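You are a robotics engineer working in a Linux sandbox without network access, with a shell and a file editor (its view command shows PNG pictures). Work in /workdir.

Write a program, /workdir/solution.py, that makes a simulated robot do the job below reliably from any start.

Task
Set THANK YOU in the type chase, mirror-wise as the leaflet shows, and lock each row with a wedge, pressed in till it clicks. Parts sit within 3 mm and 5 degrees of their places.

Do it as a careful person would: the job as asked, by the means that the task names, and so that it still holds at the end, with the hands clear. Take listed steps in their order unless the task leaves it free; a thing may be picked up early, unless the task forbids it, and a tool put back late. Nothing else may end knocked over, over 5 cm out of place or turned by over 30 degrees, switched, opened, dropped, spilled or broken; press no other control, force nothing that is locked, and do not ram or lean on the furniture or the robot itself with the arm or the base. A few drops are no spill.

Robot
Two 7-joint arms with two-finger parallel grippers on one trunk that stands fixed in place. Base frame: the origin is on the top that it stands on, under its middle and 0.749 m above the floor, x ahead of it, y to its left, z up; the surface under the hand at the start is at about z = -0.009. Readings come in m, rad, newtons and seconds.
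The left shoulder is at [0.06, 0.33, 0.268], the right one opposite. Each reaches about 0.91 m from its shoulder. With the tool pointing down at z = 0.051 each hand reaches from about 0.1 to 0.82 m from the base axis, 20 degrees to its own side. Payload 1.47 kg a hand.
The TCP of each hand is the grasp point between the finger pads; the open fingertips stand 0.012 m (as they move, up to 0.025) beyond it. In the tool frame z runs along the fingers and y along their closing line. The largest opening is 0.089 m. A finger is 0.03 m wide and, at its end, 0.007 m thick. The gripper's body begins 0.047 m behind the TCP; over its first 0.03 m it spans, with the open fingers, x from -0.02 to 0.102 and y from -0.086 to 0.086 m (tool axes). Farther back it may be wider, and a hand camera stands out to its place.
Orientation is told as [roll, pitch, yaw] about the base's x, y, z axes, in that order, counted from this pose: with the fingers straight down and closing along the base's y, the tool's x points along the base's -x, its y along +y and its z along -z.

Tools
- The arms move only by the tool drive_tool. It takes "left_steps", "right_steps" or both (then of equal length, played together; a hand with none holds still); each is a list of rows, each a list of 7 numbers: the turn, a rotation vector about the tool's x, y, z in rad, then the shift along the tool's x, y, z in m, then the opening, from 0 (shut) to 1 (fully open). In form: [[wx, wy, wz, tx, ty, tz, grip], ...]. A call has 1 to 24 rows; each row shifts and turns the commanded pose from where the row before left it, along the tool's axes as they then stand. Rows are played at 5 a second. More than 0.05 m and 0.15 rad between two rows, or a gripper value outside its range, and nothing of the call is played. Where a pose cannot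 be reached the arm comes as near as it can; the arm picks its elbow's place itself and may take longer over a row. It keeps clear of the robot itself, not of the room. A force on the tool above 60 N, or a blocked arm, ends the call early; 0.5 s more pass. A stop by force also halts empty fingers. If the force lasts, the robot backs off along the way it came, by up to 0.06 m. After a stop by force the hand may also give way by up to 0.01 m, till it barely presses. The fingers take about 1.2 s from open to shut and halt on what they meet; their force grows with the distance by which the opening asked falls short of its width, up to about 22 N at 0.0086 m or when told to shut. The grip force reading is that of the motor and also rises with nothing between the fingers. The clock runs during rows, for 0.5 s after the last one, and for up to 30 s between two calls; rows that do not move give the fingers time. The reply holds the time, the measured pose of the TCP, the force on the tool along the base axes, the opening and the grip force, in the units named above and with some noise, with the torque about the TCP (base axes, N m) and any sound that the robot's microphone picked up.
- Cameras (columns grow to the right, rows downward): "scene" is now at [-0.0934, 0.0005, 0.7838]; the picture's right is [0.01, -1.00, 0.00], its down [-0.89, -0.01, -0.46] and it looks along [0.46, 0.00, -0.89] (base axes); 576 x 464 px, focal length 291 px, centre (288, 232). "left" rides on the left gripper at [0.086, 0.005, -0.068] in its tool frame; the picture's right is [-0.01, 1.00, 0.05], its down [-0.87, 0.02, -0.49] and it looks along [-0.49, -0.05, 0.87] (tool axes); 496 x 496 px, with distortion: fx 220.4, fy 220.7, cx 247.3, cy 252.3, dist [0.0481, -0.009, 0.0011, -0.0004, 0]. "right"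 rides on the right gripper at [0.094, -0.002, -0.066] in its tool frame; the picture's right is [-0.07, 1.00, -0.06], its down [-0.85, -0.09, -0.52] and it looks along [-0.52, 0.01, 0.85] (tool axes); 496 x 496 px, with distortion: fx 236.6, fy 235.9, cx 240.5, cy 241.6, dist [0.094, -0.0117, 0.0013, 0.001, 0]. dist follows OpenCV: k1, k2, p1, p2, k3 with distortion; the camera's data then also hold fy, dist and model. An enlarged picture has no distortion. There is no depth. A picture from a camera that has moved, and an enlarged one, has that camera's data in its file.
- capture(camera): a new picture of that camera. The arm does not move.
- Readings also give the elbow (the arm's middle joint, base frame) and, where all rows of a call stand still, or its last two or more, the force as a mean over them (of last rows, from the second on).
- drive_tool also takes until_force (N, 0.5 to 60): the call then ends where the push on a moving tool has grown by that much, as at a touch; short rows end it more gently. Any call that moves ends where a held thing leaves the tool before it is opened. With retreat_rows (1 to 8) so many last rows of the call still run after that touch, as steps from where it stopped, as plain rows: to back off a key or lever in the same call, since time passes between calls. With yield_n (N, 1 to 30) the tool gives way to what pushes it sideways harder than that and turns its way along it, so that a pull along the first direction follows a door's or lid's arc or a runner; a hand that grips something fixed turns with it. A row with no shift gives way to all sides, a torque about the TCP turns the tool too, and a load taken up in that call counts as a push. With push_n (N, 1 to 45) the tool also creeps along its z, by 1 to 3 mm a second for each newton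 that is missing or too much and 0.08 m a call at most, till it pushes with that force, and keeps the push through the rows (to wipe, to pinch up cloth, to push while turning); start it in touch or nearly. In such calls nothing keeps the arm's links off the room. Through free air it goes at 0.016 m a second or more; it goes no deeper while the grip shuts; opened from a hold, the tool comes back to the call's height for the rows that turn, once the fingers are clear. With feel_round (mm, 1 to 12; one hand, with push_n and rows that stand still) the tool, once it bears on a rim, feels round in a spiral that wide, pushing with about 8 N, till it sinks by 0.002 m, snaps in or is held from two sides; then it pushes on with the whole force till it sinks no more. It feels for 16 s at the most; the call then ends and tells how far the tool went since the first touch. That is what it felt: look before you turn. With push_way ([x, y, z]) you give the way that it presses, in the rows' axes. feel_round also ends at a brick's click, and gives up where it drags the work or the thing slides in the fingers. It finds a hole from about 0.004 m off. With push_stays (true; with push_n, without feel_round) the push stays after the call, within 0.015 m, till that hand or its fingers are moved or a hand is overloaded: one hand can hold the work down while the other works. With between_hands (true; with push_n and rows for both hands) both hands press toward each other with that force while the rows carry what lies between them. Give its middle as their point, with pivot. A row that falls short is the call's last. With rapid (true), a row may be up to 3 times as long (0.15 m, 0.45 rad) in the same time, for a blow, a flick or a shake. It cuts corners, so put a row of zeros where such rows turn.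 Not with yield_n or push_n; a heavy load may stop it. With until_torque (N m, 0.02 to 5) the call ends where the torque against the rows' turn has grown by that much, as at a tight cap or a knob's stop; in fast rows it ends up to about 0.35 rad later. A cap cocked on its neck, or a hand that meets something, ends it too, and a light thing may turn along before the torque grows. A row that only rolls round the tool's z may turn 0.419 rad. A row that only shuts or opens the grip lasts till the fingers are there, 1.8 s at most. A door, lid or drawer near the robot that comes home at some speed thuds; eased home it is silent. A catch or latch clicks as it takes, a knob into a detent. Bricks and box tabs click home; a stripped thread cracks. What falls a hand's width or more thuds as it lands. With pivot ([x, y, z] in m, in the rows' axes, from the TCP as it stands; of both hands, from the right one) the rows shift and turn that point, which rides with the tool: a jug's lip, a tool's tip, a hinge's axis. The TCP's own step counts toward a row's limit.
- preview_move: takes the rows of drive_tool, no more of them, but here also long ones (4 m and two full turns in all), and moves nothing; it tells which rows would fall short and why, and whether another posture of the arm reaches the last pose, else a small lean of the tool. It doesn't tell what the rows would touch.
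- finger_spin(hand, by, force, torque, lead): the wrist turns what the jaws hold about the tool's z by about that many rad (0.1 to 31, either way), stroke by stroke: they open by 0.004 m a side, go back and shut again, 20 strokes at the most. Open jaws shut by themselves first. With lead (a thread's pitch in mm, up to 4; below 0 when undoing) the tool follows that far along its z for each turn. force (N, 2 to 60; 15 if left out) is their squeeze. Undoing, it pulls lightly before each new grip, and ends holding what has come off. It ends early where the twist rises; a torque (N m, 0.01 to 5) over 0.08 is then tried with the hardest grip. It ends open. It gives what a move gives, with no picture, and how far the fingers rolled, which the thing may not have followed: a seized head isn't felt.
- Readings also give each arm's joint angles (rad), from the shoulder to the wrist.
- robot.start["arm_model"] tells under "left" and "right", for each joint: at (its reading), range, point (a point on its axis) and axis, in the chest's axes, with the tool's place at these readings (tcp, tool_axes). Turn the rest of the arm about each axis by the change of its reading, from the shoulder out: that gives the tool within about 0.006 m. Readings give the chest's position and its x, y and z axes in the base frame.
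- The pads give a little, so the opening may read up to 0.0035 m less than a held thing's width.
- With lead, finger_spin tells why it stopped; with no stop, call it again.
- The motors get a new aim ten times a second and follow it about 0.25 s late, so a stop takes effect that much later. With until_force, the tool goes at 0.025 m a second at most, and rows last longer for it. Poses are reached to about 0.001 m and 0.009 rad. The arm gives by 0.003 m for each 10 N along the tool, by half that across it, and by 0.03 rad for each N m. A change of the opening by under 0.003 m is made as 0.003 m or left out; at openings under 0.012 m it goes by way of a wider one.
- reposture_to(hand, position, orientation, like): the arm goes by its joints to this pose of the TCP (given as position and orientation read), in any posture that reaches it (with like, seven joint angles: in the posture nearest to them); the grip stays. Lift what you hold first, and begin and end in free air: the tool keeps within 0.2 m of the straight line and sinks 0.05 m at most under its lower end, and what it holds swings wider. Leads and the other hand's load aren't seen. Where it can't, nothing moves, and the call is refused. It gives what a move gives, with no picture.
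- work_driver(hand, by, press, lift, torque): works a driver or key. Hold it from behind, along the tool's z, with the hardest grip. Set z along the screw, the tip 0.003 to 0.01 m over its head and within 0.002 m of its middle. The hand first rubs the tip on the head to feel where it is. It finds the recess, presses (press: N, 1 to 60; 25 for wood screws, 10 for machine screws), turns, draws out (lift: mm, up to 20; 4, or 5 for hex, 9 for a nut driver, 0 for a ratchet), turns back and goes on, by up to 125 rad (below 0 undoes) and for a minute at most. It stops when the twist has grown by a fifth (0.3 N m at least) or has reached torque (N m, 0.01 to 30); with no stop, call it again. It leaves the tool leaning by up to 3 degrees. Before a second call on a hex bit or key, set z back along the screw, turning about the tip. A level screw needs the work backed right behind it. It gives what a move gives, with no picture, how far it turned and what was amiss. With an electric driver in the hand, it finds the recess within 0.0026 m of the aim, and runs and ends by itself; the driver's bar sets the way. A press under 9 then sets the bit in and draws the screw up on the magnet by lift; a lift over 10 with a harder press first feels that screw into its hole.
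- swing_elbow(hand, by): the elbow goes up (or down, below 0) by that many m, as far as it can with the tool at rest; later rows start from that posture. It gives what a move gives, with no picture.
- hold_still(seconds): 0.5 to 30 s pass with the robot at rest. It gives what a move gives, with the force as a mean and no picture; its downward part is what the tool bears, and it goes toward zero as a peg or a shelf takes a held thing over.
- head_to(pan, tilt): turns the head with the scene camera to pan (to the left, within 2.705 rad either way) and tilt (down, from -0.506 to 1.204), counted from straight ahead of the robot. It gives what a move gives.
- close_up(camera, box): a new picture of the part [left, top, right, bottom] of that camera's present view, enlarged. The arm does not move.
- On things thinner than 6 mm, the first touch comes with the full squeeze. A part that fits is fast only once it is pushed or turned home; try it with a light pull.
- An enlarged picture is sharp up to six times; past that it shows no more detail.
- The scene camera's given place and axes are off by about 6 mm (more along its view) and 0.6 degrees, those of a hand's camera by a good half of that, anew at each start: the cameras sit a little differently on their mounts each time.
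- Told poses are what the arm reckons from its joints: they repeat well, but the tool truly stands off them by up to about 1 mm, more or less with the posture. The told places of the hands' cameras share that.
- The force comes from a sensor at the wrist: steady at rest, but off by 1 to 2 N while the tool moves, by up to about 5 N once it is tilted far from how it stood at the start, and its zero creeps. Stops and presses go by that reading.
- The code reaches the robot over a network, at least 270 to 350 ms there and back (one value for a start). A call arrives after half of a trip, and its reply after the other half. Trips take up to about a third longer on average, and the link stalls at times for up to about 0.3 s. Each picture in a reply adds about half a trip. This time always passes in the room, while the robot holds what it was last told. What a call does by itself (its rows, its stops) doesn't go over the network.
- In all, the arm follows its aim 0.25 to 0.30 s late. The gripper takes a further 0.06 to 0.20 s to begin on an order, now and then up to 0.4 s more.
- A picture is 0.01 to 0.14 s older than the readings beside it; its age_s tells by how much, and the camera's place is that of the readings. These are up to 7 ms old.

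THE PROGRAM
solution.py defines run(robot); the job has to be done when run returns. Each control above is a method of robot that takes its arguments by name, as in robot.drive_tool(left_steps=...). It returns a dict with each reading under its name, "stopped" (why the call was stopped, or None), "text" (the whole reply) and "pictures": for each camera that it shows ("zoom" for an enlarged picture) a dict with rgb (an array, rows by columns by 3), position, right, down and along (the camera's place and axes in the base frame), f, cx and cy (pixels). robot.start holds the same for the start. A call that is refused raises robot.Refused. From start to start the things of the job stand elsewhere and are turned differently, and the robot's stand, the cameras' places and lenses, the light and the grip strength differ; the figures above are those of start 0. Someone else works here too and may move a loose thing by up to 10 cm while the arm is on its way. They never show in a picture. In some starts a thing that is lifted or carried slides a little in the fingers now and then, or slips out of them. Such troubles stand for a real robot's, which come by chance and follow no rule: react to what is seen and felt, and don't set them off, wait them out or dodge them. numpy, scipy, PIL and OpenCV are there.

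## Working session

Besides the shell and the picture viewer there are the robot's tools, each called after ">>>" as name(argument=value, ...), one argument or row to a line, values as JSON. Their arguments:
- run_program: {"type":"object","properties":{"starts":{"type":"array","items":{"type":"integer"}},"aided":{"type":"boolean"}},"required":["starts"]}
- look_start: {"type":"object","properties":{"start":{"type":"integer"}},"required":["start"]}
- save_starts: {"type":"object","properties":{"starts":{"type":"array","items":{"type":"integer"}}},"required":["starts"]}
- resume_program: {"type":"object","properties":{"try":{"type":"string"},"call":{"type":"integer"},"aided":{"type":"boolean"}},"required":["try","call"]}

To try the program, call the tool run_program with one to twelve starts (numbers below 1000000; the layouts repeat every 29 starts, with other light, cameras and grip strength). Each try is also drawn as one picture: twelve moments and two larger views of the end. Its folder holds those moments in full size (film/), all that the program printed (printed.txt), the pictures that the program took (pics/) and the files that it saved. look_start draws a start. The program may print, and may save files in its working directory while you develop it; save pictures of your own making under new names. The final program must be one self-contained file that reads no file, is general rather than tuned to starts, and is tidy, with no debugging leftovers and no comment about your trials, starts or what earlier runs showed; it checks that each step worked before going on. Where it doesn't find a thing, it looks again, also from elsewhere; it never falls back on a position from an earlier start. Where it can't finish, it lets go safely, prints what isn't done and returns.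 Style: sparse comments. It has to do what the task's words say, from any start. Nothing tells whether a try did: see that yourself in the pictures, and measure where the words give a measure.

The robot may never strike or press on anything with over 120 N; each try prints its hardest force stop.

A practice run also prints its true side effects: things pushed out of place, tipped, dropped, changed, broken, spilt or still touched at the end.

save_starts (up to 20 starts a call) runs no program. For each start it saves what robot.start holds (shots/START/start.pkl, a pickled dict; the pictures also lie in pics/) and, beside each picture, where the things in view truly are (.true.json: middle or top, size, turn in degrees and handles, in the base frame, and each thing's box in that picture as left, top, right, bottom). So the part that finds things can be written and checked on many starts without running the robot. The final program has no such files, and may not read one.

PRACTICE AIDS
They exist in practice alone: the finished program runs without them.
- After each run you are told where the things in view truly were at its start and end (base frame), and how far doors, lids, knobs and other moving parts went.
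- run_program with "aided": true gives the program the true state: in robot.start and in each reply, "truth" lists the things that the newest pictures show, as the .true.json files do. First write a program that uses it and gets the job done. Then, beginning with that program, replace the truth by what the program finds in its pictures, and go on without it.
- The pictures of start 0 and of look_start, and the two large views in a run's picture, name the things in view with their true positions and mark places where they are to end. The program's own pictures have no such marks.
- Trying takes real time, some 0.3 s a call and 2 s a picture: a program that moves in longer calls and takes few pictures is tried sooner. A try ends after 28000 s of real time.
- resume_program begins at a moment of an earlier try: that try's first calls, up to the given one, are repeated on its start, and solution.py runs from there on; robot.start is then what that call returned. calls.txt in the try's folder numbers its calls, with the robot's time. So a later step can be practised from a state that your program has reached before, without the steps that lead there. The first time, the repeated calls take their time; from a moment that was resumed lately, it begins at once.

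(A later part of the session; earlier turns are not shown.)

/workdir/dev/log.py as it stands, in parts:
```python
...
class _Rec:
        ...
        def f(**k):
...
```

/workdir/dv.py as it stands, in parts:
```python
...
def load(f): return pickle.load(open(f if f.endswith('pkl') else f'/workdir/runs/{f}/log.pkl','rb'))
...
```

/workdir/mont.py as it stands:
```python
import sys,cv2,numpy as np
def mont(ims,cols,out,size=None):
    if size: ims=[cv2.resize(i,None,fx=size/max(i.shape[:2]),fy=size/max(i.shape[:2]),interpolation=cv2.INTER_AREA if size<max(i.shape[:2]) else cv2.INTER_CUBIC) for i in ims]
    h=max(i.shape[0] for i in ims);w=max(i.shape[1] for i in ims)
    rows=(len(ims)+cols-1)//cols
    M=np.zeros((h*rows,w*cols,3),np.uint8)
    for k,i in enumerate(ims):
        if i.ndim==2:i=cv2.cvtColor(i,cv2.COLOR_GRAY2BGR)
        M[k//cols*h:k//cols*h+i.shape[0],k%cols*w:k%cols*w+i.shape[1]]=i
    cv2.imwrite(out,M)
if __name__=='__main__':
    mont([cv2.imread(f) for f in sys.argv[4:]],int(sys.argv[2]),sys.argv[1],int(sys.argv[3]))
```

```bash
cd /workdir && cat src/e_arm.py dev/log.py t_survey.py dv.py
```

```text
# ---------------------------------------------------------------- arms

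OPEN = 0.089
FINGER = 0.016  # half the width of a finger


def fingertip(opening):
    """How far the fingertips stand beyond the TCP: they ride on swinging links."""
    return np.sqrt(0.055 ** 2 - (opening / 2 - 0.009) ** 2) - 0.030


def lattice(xs, ys, zs, radius):
    return [(x, y, z, radius) for x in xs for y in ys for z in zs]


@functools.cache
def finger_balls(opening):
    y, tip = opening / 2, fingertip(opening)
    balls = lattice(np.linspace(-FINGER, FINGER, 11), (y, y + 0.007), tip - np.array([0, 0.008, 0.02, 0.04]), 0)
    balls += lattice((-0.008, 0, 0.008), [y + 0.013], tip - np.array([0.008, 0.02, 0.032]), 0)
    return np.vstack([balls, np.array(balls) * (1, -1, 1, 1)])


def finger_boxes(tool, opening):
    return [Box(tool * Pose((0, s * (opening / 2 + 0.008), fingertip(opening) - 0.04)), (0.0175, 0.0075, 0.041))
            for s in (-1, 1)]


def gap(balls, others):
    between = np.linalg.norm(balls[:, None, :3] - others[:, :3], axis=-1)
    return (between - balls[:, 3:] - others[:, 3]).min()


def rod(a, b, radius, count):
    return np.column_stack([np.linspace(a, b, count), np.full(count, radius)])


def placed(pose, balls):
    return np.column_stack([pose(balls[:, :3]), balls[:, 3]])


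class Arm:
    """One arm's kinematics, its latest readings and its camera."""

    def __init__(self, name, start):
        self.name = name
        model = start["arm_model"][name]
        chest = Pose(start["chest position"], np.array(start["chest axes"]).T)
        self.at, self.limits = np.array(model["at"]), np.array(model["range"])
        self.points = chest(np.vstack([model["point"], model["tcp"]]))
        self.axes = unit(np.array(model["axis"]) @ chest.R.T)
        self.tool_axes = rot(rotvec(chest.R @ np.array(model["tool_axes"]).T))
        self.read(start)
        self.lens = start["pictures"][name]
        self.mount = self.pose.inv() * camera_pose(self.lens)
        self.mount_error = Pose()
        self.white = np.zeros(3)
        self.opening = OPEN
        self.parked = False
        self.part = self.grasp = None

    def read(self, reply):
        turn = Rotation.from_euler("xyz", reply[self.name + "_orientation"]).as_matrix()
        self.pose = Pose(reply[self.name + "_position"], turn @ DOWN)
        self.q = np.array(reply[self.name + "_joint angles"])
        self.force = np.array(reply[self.name + "_force"])
        self.width = reply[self.name + "_grip_width"]

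    def forward(self, q):
        R, points, axes = np.eye(3), [self.points[0]], []
        for i in range(7):
            axes.append(R @ self.axes[i])
            R = R @ rot(self.axes[i] * (q[i] - self.at[i]))
            points.append(points[-1] + R @ (self.points[i + 1] - self.points[i]))
        return Pose(points[-1], R @ self.tool_axes), np.array(points[:-1]), np.array(axes)

    def solve(self, goal, seed):
        """Joint angles for a tool pose, with the upper arm's roll left as in the seed."""
        q = np.array(seed, float)
        for _ in range(22):
            pose, points, axes = self.forward(q)
            error = np.r_[goal.p - pose.p, 0.2 * cv2.Rodrigues(goal.R @ pose.R.T)[0].ravel()]
            if np.linalg.norm(error) < 1e-4:
                q[[4, 6]] = wrap(q[[4, 6]])
                return q if np.all((q > self.limits[:, 0] + 0.06) & (q < self.limits[:, 1] - 0.06)) else None
            J = np.hstack([np.cross(axes, pose.p - points), 0.2 * axes]).T * (1, 1, 0, 1, 1, 1, 1)
            step = J.T @ np.linalg.solve(J @ J.T + 1e-4 * np.eye(6), error)
            q += step * min(1, 0.5 / np.abs(step).max())
        return None

    def postures(self, goal):
        """Ways to reach a pose, the elbow-up one first, as (awkwardness, joint angles)."""
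        reach = goal.p - self.points[0]
        if np.linalg.norm(goal((0, 0, -0.247)) - self.points[0]) > 0.72:
            return
        heading = -SIDE[self.name] * np.arctan2(reach[1], reach[0])
        ways = [(0, 0, 0), (0.5, 0.6, 0), (0.5, -0.6, 0)]
        if np.hypot(*reach[:2]) < 0.26:
            ways += [(3, roll, np.pi) for roll in (0.3, -0.3, 0.7, -0.7)]
        for awkward, roll, wrist in ways:
            seed = np.array([heading - roll, -0.2, roll, 2.6, wrist, 0.74 * np.cos(wrist), 0])
            pose, _, axes = self.forward(seed)
            twist = pose.R.T @ goal.R
            seed[6] = np.arctan2(twist[1, 0] - twist[0, 1], twist[0, 0] + twist[1, 1]) * (axes[6] @ pose.R[:, 2])
            q = self.solve(goal, seed)
            if q is not None:
                yield awkward, q

    def hand_balls(self, opening):
        y, tip = opening / 2, fingertip(opening)
        knuckle = min(0.05 + y, 0.082)
        balls = lattice((-0.012, 0.012), [y + 0.011], [tip - 0.05], 0.007)
        balls += list(rod((0, y + 0.015, tip - 0.052), (0, knuckle - 0.006, -0.04 - 0.45 * y), 0.011, 4))
        balls += lattice((-0.014, 0.014), (0.012, 0.036), (-0.057, -0.08), 0.015)
        balls += lattice([0], [0.012], (-0.11, -0.14, -0.17), 0.04)
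        balls += lattice([-0.052], [0.012], (-0.085, -0.11), 0.01)
        camera = [np.r_[self.mount((0, 0, -0.012)), 0.02], np.r_[self.mount.p + (-0.025, 0, -0.035), 0.012]]
        return np.vstack([balls, np.array(balls) * (1, -1, 1, 1), camera])

    def link_balls(self, q):
        """Balls round the column and upper arm, the forearm, and the wrist."""
        pose, points, _ = self.forward(q)
        upper = np.vstack([rod(points[0] * (1, 1, 0.1), points[0], 0.064, 8), rod(points[0], points[3], 0.05, 6)])
        wrist = np.vstack([rod(pose((0, 0, -0.19)), pose((0, 0, -0.26)), 0.042, 3), np.r_[points[5], 0.05]])
        return upper, rod(points[3], points[5], 0.06, 7)[:-1], wrist


def rows_between(start, goal, opening, step=0.03, turn=0.12):
    w = rotvec(start.R.T @ goal.R)
    n = int(max(1, np.ceil(np.linalg.norm(goal.p - start.p) / step), np.ceil(np.linalg.norm(w) / turn)))
    return [[*map(float, w / n), *map(float, (goal.p - start.p) / n @ start.R @ rot(w * i / n)), opening / OPEN]
            for i in range(n)]


def raw_pixels(lens, pose, points):
    d = pose.local(points)
    xy = np.clip(d[:, :2] / np.maximum(d[:, 2:], 1e-3), -1.5, 1.5)
    r2 = (xy ** 2).sum(1, keepdims=True)
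    k1, k2 = lens.get("dist", (0, 0))[:2]
    return xy * (1 + k1 * r2 + k2 * r2 ** 2) * lens["f"] + (lens["cx"], lens["cy"])


class Body:
    """The robot's controls, in base coordinates."""

    def __init__(self, robot):
        self.robot = robot
        self.arms = {name: Arm(name, robot.start) for name in SIDE}
        self.heard = ""

    def call(self, control, **arguments):
        try:
            reply = getattr(self.robot, control)(**arguments)
        except self.robot.Refused as refusal:
            raise Trouble(f"{control} was refused: {refusal}") from None
        if "left_position" in reply:
            for arm in self.arms.values():
                arm.read(reply)
            self.heard += " ".join(line for line in reply["text"].splitlines() if "sound" in line or "heard" in line)
        return reply

    def drive(self, arm, goal, step=0.03, **options):
        """Moves in a straight line. Tells whether a touch ended the move early."""
        rows = rows_between(arm.pose, goal, arm.opening, step)
        arm.parked = False
        for i in range(0, len(rows), 24):
            reply = self.call("drive_tool", **{arm.name + "_steps": rows[i:i + 24]}, **options)
            if reply["stopped"]:
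                self.check_hold(arm)
                if not options:
                    raise Trouble(f"the {arm.name} arm was stopped: {reply['stopped']}")
                return True
            if "out of reach" in reply["text"]:
                raise Trouble(f"the {arm.name} arm fell short")
        return False

    def touch(self, arm, goal, force=4.0, step=0.005):
        return self.drive(arm, goal, step, until_force=force)

    def settle(self, arm, goal, **options):
        """Takes out what a move has left over."""
        for _ in range(4):
            if np.abs(goal.p - arm.pose.p)[:2].max() < 0.2 * MM and np.abs(rotvec(goal.R @ arm.pose.R.T)).max() < 0.006:
                return
            self.drive(arm, goal, **options)

    def reposture(self, arm, goal, q):
        arm.parked = False
        angles = Rotation.from_matrix(goal.R @ DOWN).as_euler("xyz")
        reply = self.call("reposture_to", hand=arm.name, position=goal.p.tolist(), orientation=angles.tolist(),
                          like=q.tolist())
        self.check_hold(arm)
        if reply["stopped"] or np.linalg.norm(arm.pose.p - goal.p) > 0.005:
            raise Trouble(f"the {arm.name} arm did not arrive: {reply['stopped']}")

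    def grip(self, arm, opening):
        arm.opening = float(np.clip(opening, 0, OPEN))
        self.call("drive_tool", **{arm.name + "_steps": [[0, 0, 0, 0, 0, 0, arm.opening / OPEN]] * 2})

    def check_hold(self, arm):
        if arm.part is not None and arm.width < arm.part.extent(arm.grasp.R[:, 1]) * 2 - 5 * MM:
            part, arm.part = arm.part, None
            part.pose, part.sure = arm.pose * arm.grasp.inv(), False
            part.pose.p[2] = 0.01
            raise Trouble(f"the {part.kind} is not in the fingers")

    def close_up(self, camera, lens, pose, points, error):
        uv = raw_pixels(lens, pose, points)
        size = lens["rgb"].shape[1::-1]
        low, high = np.clip(uv.min(0), 0, np.array(size) - 40), np.clip(uv.max(0), 40, size)
        picture = self.call("close_up", camera=camera, box=[*map(int, low), *map(int, high)])["pictures"]["zoom"]
        return view_of(picture, error)

    def look(self, arm, point, radius):
        pose = arm.pose * arm.mount
        ring = point + radius * np.vstack([pose.R.T[:2], -pose.R.T[:2]])
        return self.close_up(arm.name, arm.lens, pose, ring, arm.mount_error)


def view_of(picture, error):
    return View(picture["rgb"], camera_pose(picture) * error, picture["f"], (picture["cx"] - 0.5, picture["cy"] - 0.5))


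import pickle as _pk, time as _time, traceback as _tb
np.set_printoptions(precision=2, suppress=True, linewidth=170)
_NOTES = []
def note(*a):
    _NOTES.append(f"[{len(_Rec.calls)}] " + " ".join(f"{x:.2f}" if isinstance(x, (float, np.floating)) else str(x) for x in a))
def _ps(p):
    return "None" if p is None else f"{p.p*1e3} y{np.degrees(np.arctan2(-p.R[0,1],p.R[1,1])):.1f} t{np.degrees(np.arccos(np.clip(p.R[2,2],-1,1))):.1f}"
class _Rec:
    calls = []
    def __init__(s, robot): s._r = robot; s.start = robot.start; s.Refused = robot.Refused
    def __getattr__(s, name):
        def f(**k):
            try: r = getattr(s._r, name)(**k)
            except s.Refused as e:
                _Rec.calls.append((name, k, str(e))); note("REFUSED", name, e); raise
            _Rec.calls.append((name, k, r))
            std = ("left_", "right_", "clock", "chest", "head", "left joints", "right joints")
            extra = [l for l in r["text"].splitlines() if not l.startswith(std)] if "clock" in r else []
            if extra: note(name, r["clock"], " | ".join(extra)[:230])
            return r
        return f
def _dump(robot):
    _pk.dump((robot.start, _Rec.calls), open("calls.pkl", "wb"))
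    open("notes.txt", "w").write("\n".join(_NOTES) + "\n")
from dv import *
ims=[]
for f in sorted(sum([glob.glob(f'runs/{a}*/log.pkl') for a in sys.argv[1:]],[])):
    L=[l for l in load(f) if l['cam']=='scene'][:7];T=list({(t['name'],tuple(t['centre'])):t for l in L for t in l['truth']}.values());t0=time.time();vs=[V(l) for l in L]
    white=colour_at(vs[0],[[.06,s*.33,z] for s in(1,-1) for z in np.linspace(.15,.3,12)])
    top=overhead(vs,WORK_LOW-.1,WORK_HIGH+.1,0,.0015)
    ch,s,sup=find_chase(top,white,.011,(.93,1.,1.07));t1=time.time()
    print(f,'chase',ch.p*1e3,np.degrees(ch.yaw).round(1),round(s*204,1),round(sup,2),'true',T[0]['centre'],T[0]['yaw'],T[0]['size'][0])
    off=ch.p-[*T[0]['centre'][:2],T[0]['foot_top_z'][1]]
    bare=bare_top(top,white,chase_box(ch,s));lf=find_leaflet(top,bare,-.005);t2=time.time()
    tl=([t for t in T if t['name']=='type leaflet']+T)[0];print('  leaflet',lf and ((lf([0,.0965,0])-off-tl['centre'])[:2]*1e3,np.degrees(lf.yaw)-tl['yaw']))
    fine=overhead(vs,WORK_LOW,WORK_HIGH,.02,.0007)
    uv=top.project(fine.ground(np.dstack(np.indices(fine.valid.shape)[::-1]),0))
    allowed=sample(np.uint8(bare),uv)>0
    F=find_letters(fine,allowed,.025,s);t3=time.time()
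    o=''
    for sup,k,p in F:
        t=[t for t in T if t['name']==f'letter {k.lower()} block'];e=(p.p-off-t[0]['centre'])*1e3 if t else [99,99]
        o+=f"{k} {sup:.2f} e{np.hypot(*e[:2]):.0f} y{(np.degrees(p.yaw)-t[0]['yaw']+90)%180-90 if t else 0:.0f} t{tilt(p):.0f}/{t and t[0]['tilt']} | "
        allowed&=~covered(fine,Box(p,shape_of(k,s).half).corners(),3)
    print('  ',len(F),o)
    allowed&=~covered(fine,chase_box(ch,s).corners(),3);allowed=cv2.erode(np.uint8(allowed),disc(2))>0
    W=[];lm=lumps(fine,allowed,.009)
    for i,pt in enumerate(lm[:16]):
        p,sup=resting_fit(shape_of(WEDGE,s),fine,pt,FACES[1:2],[fine],freedom=FREE*(1,1,.05,1,1,1))
        d=min((np.hypot(*(p.p-off-t['centre'])[:2])*1e3,t['name'][7:9]) for t in T if 'wedge' in t['name'] or 'block' in t['name'])
        W.append((sup,p,is_brass(fine,p,white),i,d))
    print('  ',len(lm),[(i,round(sup,2),int(b),int(d[0]),d[1]) for sup,p,b,i,d in sorted(W,key=lambda w:-w[0])[:7]],np.diff([t0,t1,t2,t3,time.time()]))
    im=draw(top,[(shape_of('chase',s),ch)]+([(shape_of('leaflet'),lf)] if lf else [])+[(shape_of(k,s),p,k) for _,k,p in F])
    im[~bare]=im[~bare]//2+np.uint8([80,0,0])
    for t in T:
        if 'basket' in t['name']:
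            c=Box(Pose(np.array(t['centre'])+off,rot(EZ*np.radians(t['yaw']))),np.array(t['size'])/2).corners();c[:,2]=-.005
            cv2.polylines(im,[cv2.convexHull(top.project(c).astype(np.int32))],True,(0,0,255))
    ims.append(im)
mont(ims,2 if len(ims)<7 else 3,'/tmp/m.png',800 if len(ims)<7 else 600)
import pickle,glob,sys,time
from lib import *
from mont import mont
np.set_printoptions(precision=2,suppress=True,linewidth=170)
def load(f): return pickle.load(open(f if f.endswith('pkl') else f'/workdir/runs/{f}/log.pkl','rb'))
def V(l):
    c=l['pic'];return View(c['rgb'],camera_pose(c),c['f'],(c['cx']-.5,c['cy']-.5))
def draw(view,items,k=1,img=None):
    im=cv2.resize(view.rgb[...,::-1],None,fx=k,fy=k,interpolation=cv2.INTER_CUBIC) if img is None else img
    for it in items:
        sh,pose=it[:2]
        _,uv,_,_=view.trace(sh,pose,it[3] if len(it)>3 else ())
        for u in uv: cv2.circle(im,tuple(np.round(((u+.5)*k-.5)*8).astype(int)),5,(0,255,0),-1,cv2.LINE_AA,3)
        if len(it)>2 and it[2]: cv2.putText(im,it[2],tuple(np.clip(view.project(pose.p)*k+[-20,-25],12,np.array(im.shape[1::-1])-40).astype(int)),0,.5,(255,255,0),1,cv2.LINE_AA)
    return im
def tilt(p): return np.degrees(np.arccos(np.clip(p.R[2,2],-1,1)))
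```

```bash
cd /workdir && time python3 t_survey.py 007 && cat runs/008_start0/notes.txt | head -70 && cat dev/exp1.py
```

```text
runs/007_start1/log.pkl chase [253.65  40.32  11.  ] 133.7 215.6 0.92 true [0.255, 0.046, 0.0] 133.0 0.214
  leaflet (array([ 7.24, -0.  ]), np.float64(0.36952249118559166))
   8 Y 0.79 e3 y0 t2/0 | K 0.79 e0 y-0 t15/14 | U 0.77 e2 y0 t1/0 | H 0.80 e2 y-1 t1/0 | A 0.78 e2 y-0 t0/0 | T 0.77 e2 y1 t20/19 | N 0.80 e2 y0 t1/0 | O 0.76 e1 y-1 t0/0 | 
   60 [(0, 0.8, 1, 2, ' w'), (1, 0.79, 1, 1, ' w'), (4, 0.72, 1, 2, ' w'), (6, 0.7, 1, 1, ' w'), (2, 0.6, 0, 40, 'n '), (7, 0.57, 0, 98, 'k '), (5, 0.54, 0, 96, 't ')] [1.38 0.28 1.27 0.56]
runs/007_start10/log.pkl chase [239.15   9.45  11.  ] -94.1 212.7 0.92 true [0.232, -0.001, 0.007] -94.0 0.209
  leaflet (array([ 8.14, -3.63]), np.float64(-0.3777088584396324))
   8 N 0.79 e7 y1 t2/0 | K 0.82 e4 y0 t1/0 | H 0.77 e5 y1 t1/0 | O 0.79 e5 y-0 t0/0 | U 0.80 e5 y-0 t0/0 | A 0.75 e5 y-1 t0/0 | T 0.73 e2 y0 t1/0 | Y 0.76 e4 y0 t1/0 | 
   55 [(3, 0.84, 1, 5, ' w'), (0, 0.84, 1, 5, ' w'), (1, 0.76, 1, 6, ' w'), (2, 0.61, 0, 95, 'o '), (4, 0.59, 0, 42, 'k '), (10, 0.57, 0, 89, 'h '), (6, 0.54, 0, 34, ' w')] [1.83 0.27 1.2  0.56]
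runs/007_start12/log.pkl chase [ 317.84 -118.48   11.  ] 115.2 213.5 0.93 true [0.297, -0.124, 0.008] 116.0 0.215
  leaflet (array([ 4.7 , -3.72]), np.float64(-1.1353669121695305))
   7 A 0.83 e4 y-1 t1/0 | T 0.79 e3 y-0 t1/0 | N 0.80 e3 y-1 t0/0 | K 0.75 e5 y0 t1/0 | H 0.85 e5 y-1 t0/0 | O 0.80 e3 y-0 t1/0 | U 0.82 e5 y-0 t1/0 | 
   48 [(1, 0.84, 1, 3, ' w'), (0, 0.66, 1, 1, ' w'), (3, 0.64, 1, 2, ' w'), (2, 0.62, 0, 304, 'h '), (12, 0.6, 0, 35, 't '), (10, 0.55, 0, 108, 't '), (14, 0.55, 0, 126, 'a ')] [1.26 0.26 1.19 0.56]
runs/007_start3/log.pkl chase [240.25 -44.6   11.  ] -10.4 206.1 0.92 true [0.249, -0.043, 0.006] -11.0 0.205
  leaflet (array([7.21, 0.6 ]), np.float64(0.9020131023713418))
   8 Y 0.60 e3 y0 t25/23 | A 0.71 e2 y0 t1/0 | O 0.78 e2 y-0 t1/0 | N 0.80 e2 y-1 t2/0 | U 0.79 e5 y1 t1/0 | H 0.80 e3 y-0 t1/0 | K 0.81 e4 y0 t1/0 | T 0.79 e2 y-0 t2/0 | 
   71 [(1, 0.83, 1, 3, ' w'), (0, 0.62, 1, 5, ' w'), (5, 0.6, 1, 5, ' w'), (2, 0.59, 0, 39, ' w'), (8, 0.57, 0, 137, 'k '), (3, 0.54, 0, 63, 't '), (4, 0.53, 1, 11, ' w')] [1.27 0.26 1.27 0.54]
runs/007_start4/log.pkl chase [283.5  -26.51  11.  ] -94.7 204.1 0.92 true [0.289, -0.031, 0.003] -95.0 0.206
  leaflet (array([3.4 , 2.48]), np.float64(0.6498423547262462))
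   8 K 0.79 e2 y1 t19/18 | N 0.78 e5 y1 t13/13 | T 0.81 e3 y0 t1/0 | O 0.80 e4 y1 t1/0 | H 0.80 e5 y1 t1/0 | Y 0.77 e5 y1 t13/13 | A 0.77 e4 y0 t1/0 | U 0.76 e7 y1 t0/0 | 
   49 [(0, 0.85, 1, 5, ' w'), (1, 0.82, 1, 4, ' w'), (3, 0.82, 1, 4, ' w'), (2, 0.57, 0, 92, 'a '), (6, 0.56, 1, 3, ' w'), (4, 0.55, 0, 54, 'n '), (12, 0.54, 0, 91, 'o ')] [1.71 0.25 1.26 0.54]
runs/007_start5/log.pkl chase [366.62 -54.28  11.  ] -159.4 207.9 0.92 true [0.373, -0.052, 0.002] -159.0 0.206
  leaflet (array([224.75,  49.6 ]), np.float64(79.6726535907882))
   7 A 0.80 e4 y0 t1/0 | Y 0.82 e1 y0 t1/0 | N 0.84 e2 y-0 t1/0 | O 0.77 e3 y-1 t0/0 | H 0.81 e2 y-0 t1/0 | U 0.80 e1 y0 t1/0 | K 0.79 e3 y-1 t1/0 | 
   60 [(1, 0.83, 1, 2, ' w'), (3, 0.82, 1, 2, ' w'), (6, 0.81, 1, 2, ' w'), (0, 0.73, 0, 4, 't '), (2, 0.73, 0, 4, 't '), (9, 0.65, 0, 240, 'o '), (12, 0.57, 0, 43, 'u ')] [0.78 0.26 1.14 0.54]
[3] err [-0.03 -0.14 -0.1 ] [ 5.72 -2.93  5.19]
[4] err [-0.03 -0.04 -0.2 ] [-3.91  5.79 -3.85]
[5] err [-0.03  0.06 -0.2 ] [-4.57 -2.25 -3.82]
[6] err [-0.13 -0.04 -0.3 ] [ 4.86 -1.12  5.19]
[7] err [ 0.55 -0.17  1.22] [ 3.93 -0.77  2.07]
[8] err [ 0.15 -0.17  0.02] [-4.16 -2.39  1.98]
[9] err [ 0.55 -0.07 -1.08] [-3.93  6.57 -7.39]
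[10] err [-0.75 -0.27  0.12] [ 3.88 -3.    2.16]
[11] err [-0.02  0.52  0.45] [ 2.2   0.08 -0.16]
[12] err [-0.22 -0.48 -0.45] [ 2.28  2.31 -1.3 ]
[13] err [-0.12  0.42  0.75] [-8.47  1.74  1.39]
[14] err [ 0.58 -0.28 -0.75] [ 3.31 -7.1   0.35]
[15] zero [ 0.58 -0.28 -0.55] [ 1.49 -7.94  0.36]
[16] zero [ 0.58 -0.28 -0.55] [ 1.49 -7.94  0.36]
[17] zero [ 0.58 -0.28 -0.55] [ 1.49 -7.94  0.36]
[18] down [-0.6  0.2  0.3] [ 1.82  0.84 -0.  ]
[19] down [0.3 0.2 0.2] [0. 0. 0.]
[20] down [ 0.1 -0.2 -0.4] [0. 0. 0.]
[23] drive_tool 31.80 stopped in row 4 (left hand): the force on the tool changed by as much as was asked; the commanded pose now lies on the row's line, as far along as the tool got
[23] touch 0.03 5.00 [339.7 119.6  23.3] [-0.2 -0.1  1.3]
[24] [339.8 119.6  23.3] [-0.1 -0.1  0.7]
[25] up1 [339.6 119.5  24.3] [0.  0.  0.1]
[26] [339.8 120.4  35.1] [ 0.3 -0.2 -0.4]
[27] drive_tool 37.90 stopped in row 9 (left hand): the force on the tool changed by as much as was asked; the commanded pose now lies on the row's line, as far along as the tool got
[27] touch 0.03 2.00 [340.3 119.8  23.2] [-0.6  0.   0.9]
[28] [340.4 119.8  23.2] [-0.3 -0.1  0.4]
[29] up1 [340.3 119.9  24.4] [ 0.  -0.1 -0.1]
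[30] [340.  120.6  35.6] [ 0.  -0.2 -0.2]
[31] drive_tool 45.10 stopped in row 14 (left hand): the force on the tool changed by as much as was asked; the commanded pose now lies on the row's line, as far along as the tool got
[31] touch 0.03 1.00 [340.  120.5  23.4] [ 0.  -0.2  0.3]
[32] [340.  120.5  23.4] [-0.1  0.   0.2]
[33] up1 [339.9 120.5  24.3] [-0.1 -0.1  0.1]
[34] [339.8 119.4  35.2] [ 0.  -0.1  0. ]
[37] drive_tool 53.60 stopped in row 4 (left hand): the force on the tool changed by as much as was asked; the commanded pose now lies on the row's line, as far along as the tool got
[37] touch 0 5.00 [340.3 120.7  23.1] [-0.2 -0.1  0.3]
[38] [340.4 120.7  23.1] [-0.1  0.   0.2]
[39] up1 [340.1 120.5  24.1] [-0.1  0.1  0. ]
[40] [340.1 119.5  34.7] [ 0.4 -0.2 -0.2]
[41] drive_tool 59.50 stopped in row 8 (left hand): the force on the tool changed by as much as was asked; the commanded pose now lies on the row's line, as far along as the tool got
[41] touch 0 2.00 [340.2 119.9  23.4] [-0.1 -0.2  0.6]
[42] [340.2 119.9  23.4] [-0.1 -0.1  0.3]
[43] up1 [340.3 119.9  24.2] [-0.1 -0.2  0.1]
[44] [339.6 119.7  35.1] [ 0.  -0.5  0. ]
[45] drive_tool 66.70 stopped in row 14 (left hand): the force on the tool changed by as much as was asked; the commanded pose now lies on the row's line, as far along as the tool got
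[45] touch 0 1.00 [339.9 119.4  23.1] [-0.2 -0.3  0.7]
[46] [339.9 119.4  23.1] [-0.3 -0.3  0.6]
[47] up1 [340.  119.5  24.3] [-0.2 -0.2  0.3]
[48] [339.7 120.9  35.1] [-0.1 -0.1  0. ]
[49] left hand would fall short: row 2 (row 2: the arm is stretched; short by 0.106 m and 0.0 rad; no clear posture reaches the last pose from here)
[50] every row is in reach
[52] right [0.22, -0.26, 0.1] 0 3 [-0.48 -0.38  0.7   2.75 -2.77 -0.72  2.63] gap 70.09 49.78
[53]    -> [-0.53 -0.4   0.72  2.76 -2.74 -0.73  2.58] 81.60
[54]    -> [-0.68 -0.31  0.89  2.77 -2.71 -0.61  2.56]
[55] right [0.22, -0.26, 0.1] 1.20 3 [-0.48 -0.38  0.7   2.75 -2.77 -0.72  1.43] gap 70.09 41.64
[56]    -> [-0.51 -0.38  0.72  2.75 -2.76 -0.73  1.41] 86.30
[57]    -> [-0.56 -0.28  0.81  2.77 -2.78 -0.6   1.45]
[58] right [0.2, -0.33, 0.1] 0 3 [-0.42 -0.42  0.3   2.84 -2.96 -0.71  2.85] gap 35.82 15.58
[59]    -> [-0.49 -0.44  0.35  2.85 -2.92 -0.72  2.8 ] 91.40
[60]    -> [-0.6  -0.34  0.45  2.88 -2.88 -0.59  2.74]
[61] right [0.2, -0.33, 0.1] 1.20 3 [-0.42 -0.42  0.3   2.84 -2.96 -0.71  1.65] gap 35.82 8.48
[62] REFUSED reposture_to it found no way there; nothing moved
[62] reposture_to was refused: it found no way there; nothing moved
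[62] right [0.16, -0.277, 0.1] 0 3 [ 0.01 -0.55  0.3   2.93 -2.91 -0.76  2.75] gap 9.35 -10.68
[63] REFUSED reposture_to it found no way there; nothing moved
[63] reposture_to was refused: it found no way there; nothing moved
[63] right [0.16, -0.277, 0.1] 1.20 3 [ 0.01 -0.55  0.3   2.93 -2.91 -0.76  1.55] gap 9.35 -16.15
[64] REFUSED reposture_to it found no way there; nothing moved
[64] reposture_to was refused: it found no way there; nothing moved
[65] left [0.16, -0.277, 0.1] 0 0 [ 1.41  0.62  0.    1.55 -0.    0.97  1.89] gap 9.34 -10.68
[66] REFUSED reposture_to it found no way there; nothing moved
def run(robot):
    rec=_Rec(robot)
    try:
        b=Body(rec);a=b.arms['left'];r=b.arms['right']
        def jump(a,g): b.reposture(a,g,next(a.postures(g))[1])
        jump(r,Pose([.33,-.33,.33],DOWN@rot(EZ*1)))
        g=Pose([.3,.1,.1],rot(EZ*2)@DOWN);jump(a,g)
        rng=np.random.default_rng(0)
        for i in range(3):
            g=g.moved(rng.normal(size=3)*.005,rng.normal(size=3)*.03)
            for k in range(4):
                b.drive(a,g);note('err',(a.pose.p-g.p)*1e3,rotvec(a.pose.R@g.R.T)*1e3)
        for k in range(3):
            b.drive(a,a.pose);note('zero',(a.pose.p-g.p)*1e3,rotvec(a.pose.R@g.R.T)*1e3)
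        for k in range(3):
            g=a.pose.moved(-EZ*.007);b.touch(a,g);note('down',(a.pose.p-g.p)*1e3,rotvec(a.pose.R@g.R.T)*1e3)
        for w in (.034,0):
            b.grip(a,w);g=Pose([.34,.12,.035],rot(EZ*2)@DOWN);b.drive(a,g)
            for step in (.005,.002,.001):
                b.touch(a,g.moved(-EZ*.02),3,step);note('touch',w,step*1e3,a.pose.p*1e3,a.force)
                b.call('hold_still',seconds=.5);note(a.pose.p*1e3,a.force)
                b.drive(a,a.pose.moved(EZ*.001));note('up1',a.pose.p*1e3,a.force)
                b.drive(a,g);note(a.pose.p*1e3,a.force)
        note(rec.preview_move(left_steps=[[0,0,0,0,0,-.05,0],[0,0,0,0.5,0,0,0]])['text'])
        note(rec.preview_move(left_steps=[[0,0,0,0,0,-.05,0]])['text'])
        b.drive(a,a.pose.moved(EZ*.1));b.grip(a,.044)
        for h,p in (('right',[.22,-.26,.1]),('right',[.2,-.33,.1]),('right',[.16,-.277,.1]),('left',[.16,-.277,.1]),('left',[.1,-.208,.1])):
            arm=b.arms[h]
            if h=='left': jump(r,Pose([.33,-.33,.33],DOWN@rot(EZ*3)))
            az=np.arctan2(p[1]+.33,p[0]-.06)
            for dy in (0,1.2):
                g=Pose(p,rot(EZ*(az+np.pi+dy))@DOWN)
                for c,q in list(arm.postures(g))[:1]:
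                    up,fo,wr=arm.link_balls(q);hb=placed(g,arm.hand_balls(.044));own=np.vstack(r.link_balls(r.q)) if h=='left' else up
                    note(h,p,dy,c,q,'gap',gap(wr,own)*1e3,gap(hb,own)*1e3)
                    try:
                        b.reposture(arm,g,q);note('   ->',arm.q,_Rec.calls[-1][2]['clock'])
                        b.drive(arm,g.moved(-EZ*.03));note('   ->',arm.q);b.drive(arm,g.moved(EZ*.02))
                    except Trouble as e: note(e)
    except Exception: note(_tb.format_exc())
    _dump(robot)
real	0m21.025s
user	0m20.791s
sys	0m0.632s
```

View /workdir/start0/pics/000_scene.png

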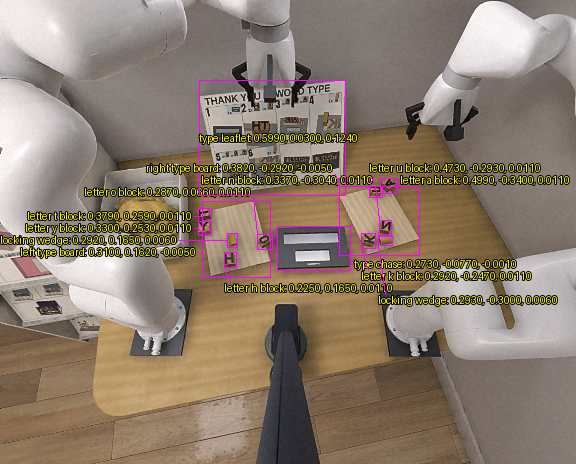

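View /tmp/m.png

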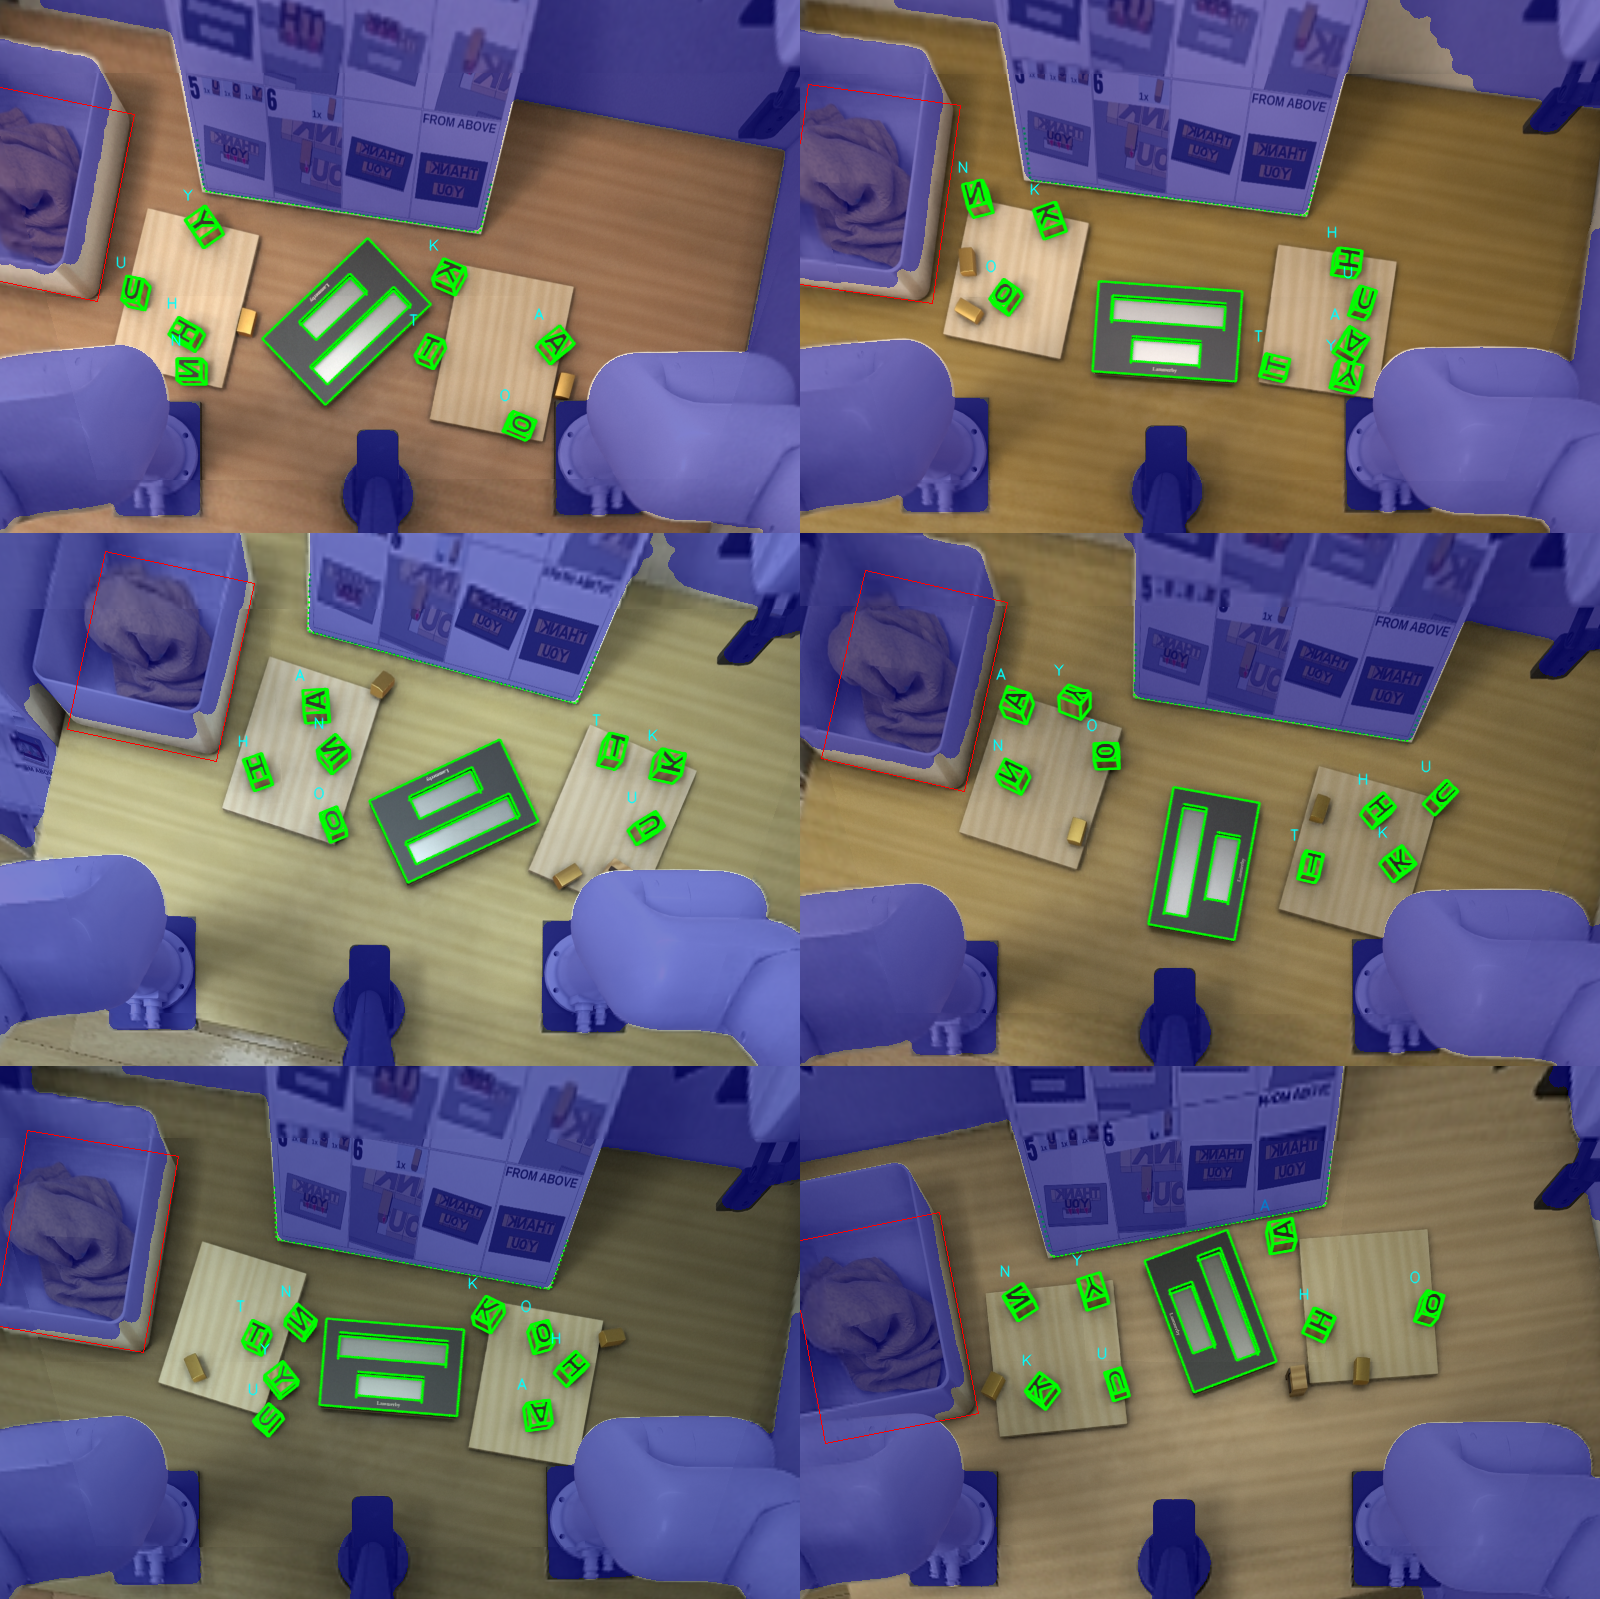

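```bash
cd /workdir && python3 -c "
import json,glob
for s in range(21):
    T=json.load(open(f'shots/{s}/pics/'+[f for f in sorted(__import__('os').listdir(f'shots/{s}/pics')) if f.endswith('scene.true.json')][0]))
    if isinstance(T,dict): T=T.get('things',T)
    if s==0: print(T[:3] if isinstance(T,list) else list(T.items())[:3])
    print(s,[(t['name'],t['centre'],t['size'],t.get('yaw')) for t in T if not any(k in t['name'] for k in('block','wedge','board','chase','leaflet'))])
"
```

```text
[{'name': 'type chase', 'centre': [0.273, -0.077, -0.001], 'size': [0.211, 0.132, 0.017], 'yaw': -88.0, 'tilt': 0, 'foot_top_z': [-0.009, 0.008], 'box': [277, 226, 350, 270]}, {'name': 'letter t block', 'centre': [0.379, 0.259, 0.011], 'size': [0.027, 0.035, 0.024], 'yaw': 12.0, 'tilt': 0, 'foot_top_z': [-0.001, 0.023], 'box': [198, 208, 211, 221]}, {'name': 'letter h block', 'centre': [0.225, 0.165, 0.011], 'size': [0.028, 0.035, 0.024], 'yaw': 98.0, 'tilt': 0, 'foot_top_z': [-0.001, 0.023], 'box': [224, 252, 236, 267]}]
0 []Traceback (most recent call last):
  File "<string>", line 7, in <module>
    print(s,[(t['name'],t['centre'],t['size'],t.get('yaw')) for t in T if not any(k in t['name'] for k in('block','wedge','board','chase','leaflet'))])
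                                    ~^^^^^^^^
KeyError: 'size'
```

```bash
cd /workdir && python3 -c "
import json,glob
for s in range(21):
    T={}
    for f in glob.glob(f'shots/{s}/pics/*.true.json'):
        for t in json.load(open(f)): T[t['name']]=t
    print(s,[(t['name'],t.get('centre'),t.get('size'),t.get('yaw')) for t in T.values() if not any(k in t['name'] for k in('block','wedge','board','chase','shirt'))])
"
python3 -c "
from dv import *
for f in sorted(glob.glob('runs/007*/log.pkl')):
    T={t['name']:t for l in load(f) for t in l['truth']}
    print(f[9:16],[(t['name'],t.get('centre'),t.get('size'),t.get('yaw')) for t in T.values() if not any(k in t['name'] for k in('block','wedge','board','chase','leafl'))])
"
```

```text
start1/ [('yellow star t-shirt', [0.444, 0.502, 0.028], None, None), ('shirt basket', [0.453, 0.498, 0.037], [0.288, 0.212, 0.09], -11.0)]
start10 [('yellow star t-shirt', [0.437, 0.451, 0.034], None, None), ('shirt basket', [0.445, 0.447, 0.04], [0.302, 0.232, 0.082], -8.0)]
start12 [('yellow star t-shirt', [0.53, 0.32, 0.036], None, None), ('shirt basket', [0.538, 0.315, 0.046], [0.275, 0.231, 0.092], -12.0)]
start3/ [('yellow star t-shirt', [0.522, 0.397, 0.034], None, None), ('shirt basket', [0.531, 0.392, 0.039], [0.292, 0.221, 0.081], -13.0)]
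start4/ [('yellow star t-shirt', [0.478, 0.434, 0.03], None, None), ('shirt basket', [0.486, 0.43, 0.035], [0.3, 0.232, 0.081], -10.0)]
start5/ [('yellow star t-shirt', [0.346, 0.442, 0.03], None, None), ('shirt basket', [0.356, 0.441, 0.04], [0.309, 0.236, 0.092], 11.0)]Traceback (most recent call last):
  File "<string>", line 6, in <module>
    for t in json.load(open(f)): T[t['name']]=t
                                   ~^^^^^^^^
TypeError: string indices must be integers, not 'str'
```

```bash
cd /workdir && cat >> dv.py <<'E'
import json
def truth(s):
    T={}
    for f in glob.glob(f'/workdir/shots/{s}/pics/*.true.json'):
        for t in json.load(open(f))['things']: T[t['name'],tuple(t['centre'])]=t
    return list(T.values())
E
python3 -c "
from dv import *
for s in list(range(21))+[29,30,33,34,58,59]:
    print(s,[(t['name'][-7:],t.get('centre'),t.get('size'),t.get('yaw')) for t in truth(s) if not any(k in t['name'] for k in('block','wedge','board','chase','t-shirt'))])
"
```

```text
0 [('leaflet', [0.599, 0.03, 0.124], [0.42, 0.193, 0.265], -79.0)]
1 [('leaflet', [0.516, 0.039, 0.125], [0.42, 0.193, 0.265], -99.0), (' basket', [0.453, 0.498, 0.037], [0.288, 0.212, 0.09], -11.0)]
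2 [('leaflet', [0.55, -0.03, 0.124], [0.42, 0.193, 0.265], -95.0), (' basket', [0.447, 0.456, 0.035], [0.31, 0.226, 0.086], -4.0)]
3 [('leaflet', [0.562, -0.162, 0.131], [0.42, 0.193, 0.265], -100.0)]
4 [('leaflet', [0.544, -0.084, 0.127], [0.42, 0.193, 0.265], -101.0), (' basket', [0.486, 0.43, 0.035], [0.3, 0.232, 0.081], -10.0)]
5 [('leaflet', [0.592, 0.001, 0.127], [0.42, 0.193, 0.265], -79.0), (' basket', [0.356, 0.441, 0.04], [0.309, 0.236, 0.092], 11.0)]
6 [('leaflet', [0.542, 0.055, 0.129], [0.42, 0.193, 0.265], -90.0), (' basket', [0.367, 0.452, 0.038], [0.269, 0.207, 0.083], 2.0)]
7 [('leaflet', [0.544, -0.024, 0.129], [0.42, 0.193, 0.265], -90.0)]
8 [('leaflet', [0.574, -0.222, 0.128], [0.42, 0.193, 0.265], -101.0), (' basket', [0.517, 0.303, 0.04], [0.294, 0.211, 0.089], -10.0)]
9 [('leaflet', [0.573, 0.168, 0.126], [0.42, 0.193, 0.265], -80.0), (' basket', [0.339, 0.493, 0.039], [0.294, 0.233, 0.091], 11.0)]
10 [('leaflet', [0.528, -0.011, 0.131], [0.42, 0.193, 0.265], -97.0)]
11 [('leaflet', [0.563, 0.022, 0.129], [0.42, 0.193, 0.265], -93.0), (' basket', [0.409, 0.466, 0.039], [0.298, 0.237, 0.085], 1.0)]
12 [('leaflet', [0.611, -0.13, 0.132], [0.42, 0.193, 0.265], -104.0)]
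13 [('leaflet', [0.523, -0.052, 0.125], [0.42, 0.193, 0.265], -82.0)]
14 [('leaflet', [0.542, 0.022, 0.128], [0.42, 0.193, 0.265], -94.0)]
15 [('leaflet', [0.569, 0.001, 0.125], [0.42, 0.193, 0.265], -86.0), (' basket', [0.354, 0.449, 0.033], [0.285, 0.212, 0.081], 6.0)]
16 [('leaflet', [0.618, -0.019, 0.123], [0.42, 0.193, 0.265], -82.0)]
17 [('leaflet', [0.625, 0.064, 0.125], [0.42, 0.193, 0.265], -76.0)]
18 [('leaflet', [0.563, -0.107, 0.125], [0.42, 0.193, 0.265], -92.0), (' basket', [0.415, 0.371, 0.033], [0.304, 0.231, 0.081], -3.0)]
19 [('leaflet', [0.637, -0.145, 0.125], [0.42, 0.193, 0.265], -93.0), (' basket', [0.49, 0.43, 0.032], [0.29, 0.204, 0.08], -2.0)]
20 [('leaflet', [0.522, -0.168, 0.126], [0.42, 0.193, 0.265], -96.0)]
29 [('leaflet', [0.599, 0.03, 0.124], [0.42, 0.193, 0.265], -79.0), (' basket', [0.368, 0.43, 0.032], [0.298, 0.23, 0.081], 10.0)]
30 [('leaflet', [0.516, 0.039, 0.125], [0.42, 0.193, 0.265], -99.0), (' basket', [0.453, 0.498, 0.037], [0.288, 0.212, 0.09], -11.0), ('leaflet', [0.462, 0.871, 0.145], [0.42, 0.193, 0.265], -101.0)]
33 [('leaflet', [0.544, -0.084, 0.127], [0.42, 0.193, 0.265], -101.0), (' basket', [0.486, 0.43, 0.035], [0.3, 0.232, 0.081], -10.0)]
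34 [('leaflet', [0.592, 0.0, 0.127], [0.42, 0.193, 0.265], -79.0), (' basket', [0.356, 0.44, 0.04], [0.309, 0.236, 0.092], 11.0)]
58 [('leaflet', [0.599, 0.03, 0.124], [0.42, 0.193, 0.265], -79.0)]
59 [('leaflet', [0.516, 0.039, 0.125], [0.42, 0.193, 0.265], -99.0), (' basket', [0.453, 0.498, 0.037], [0.288, 0.212, 0.09], -11.0), ('leaflet', [0.462, 0.871, 0.145], [0.42, 0.193, 0.265], -101.0)]
```

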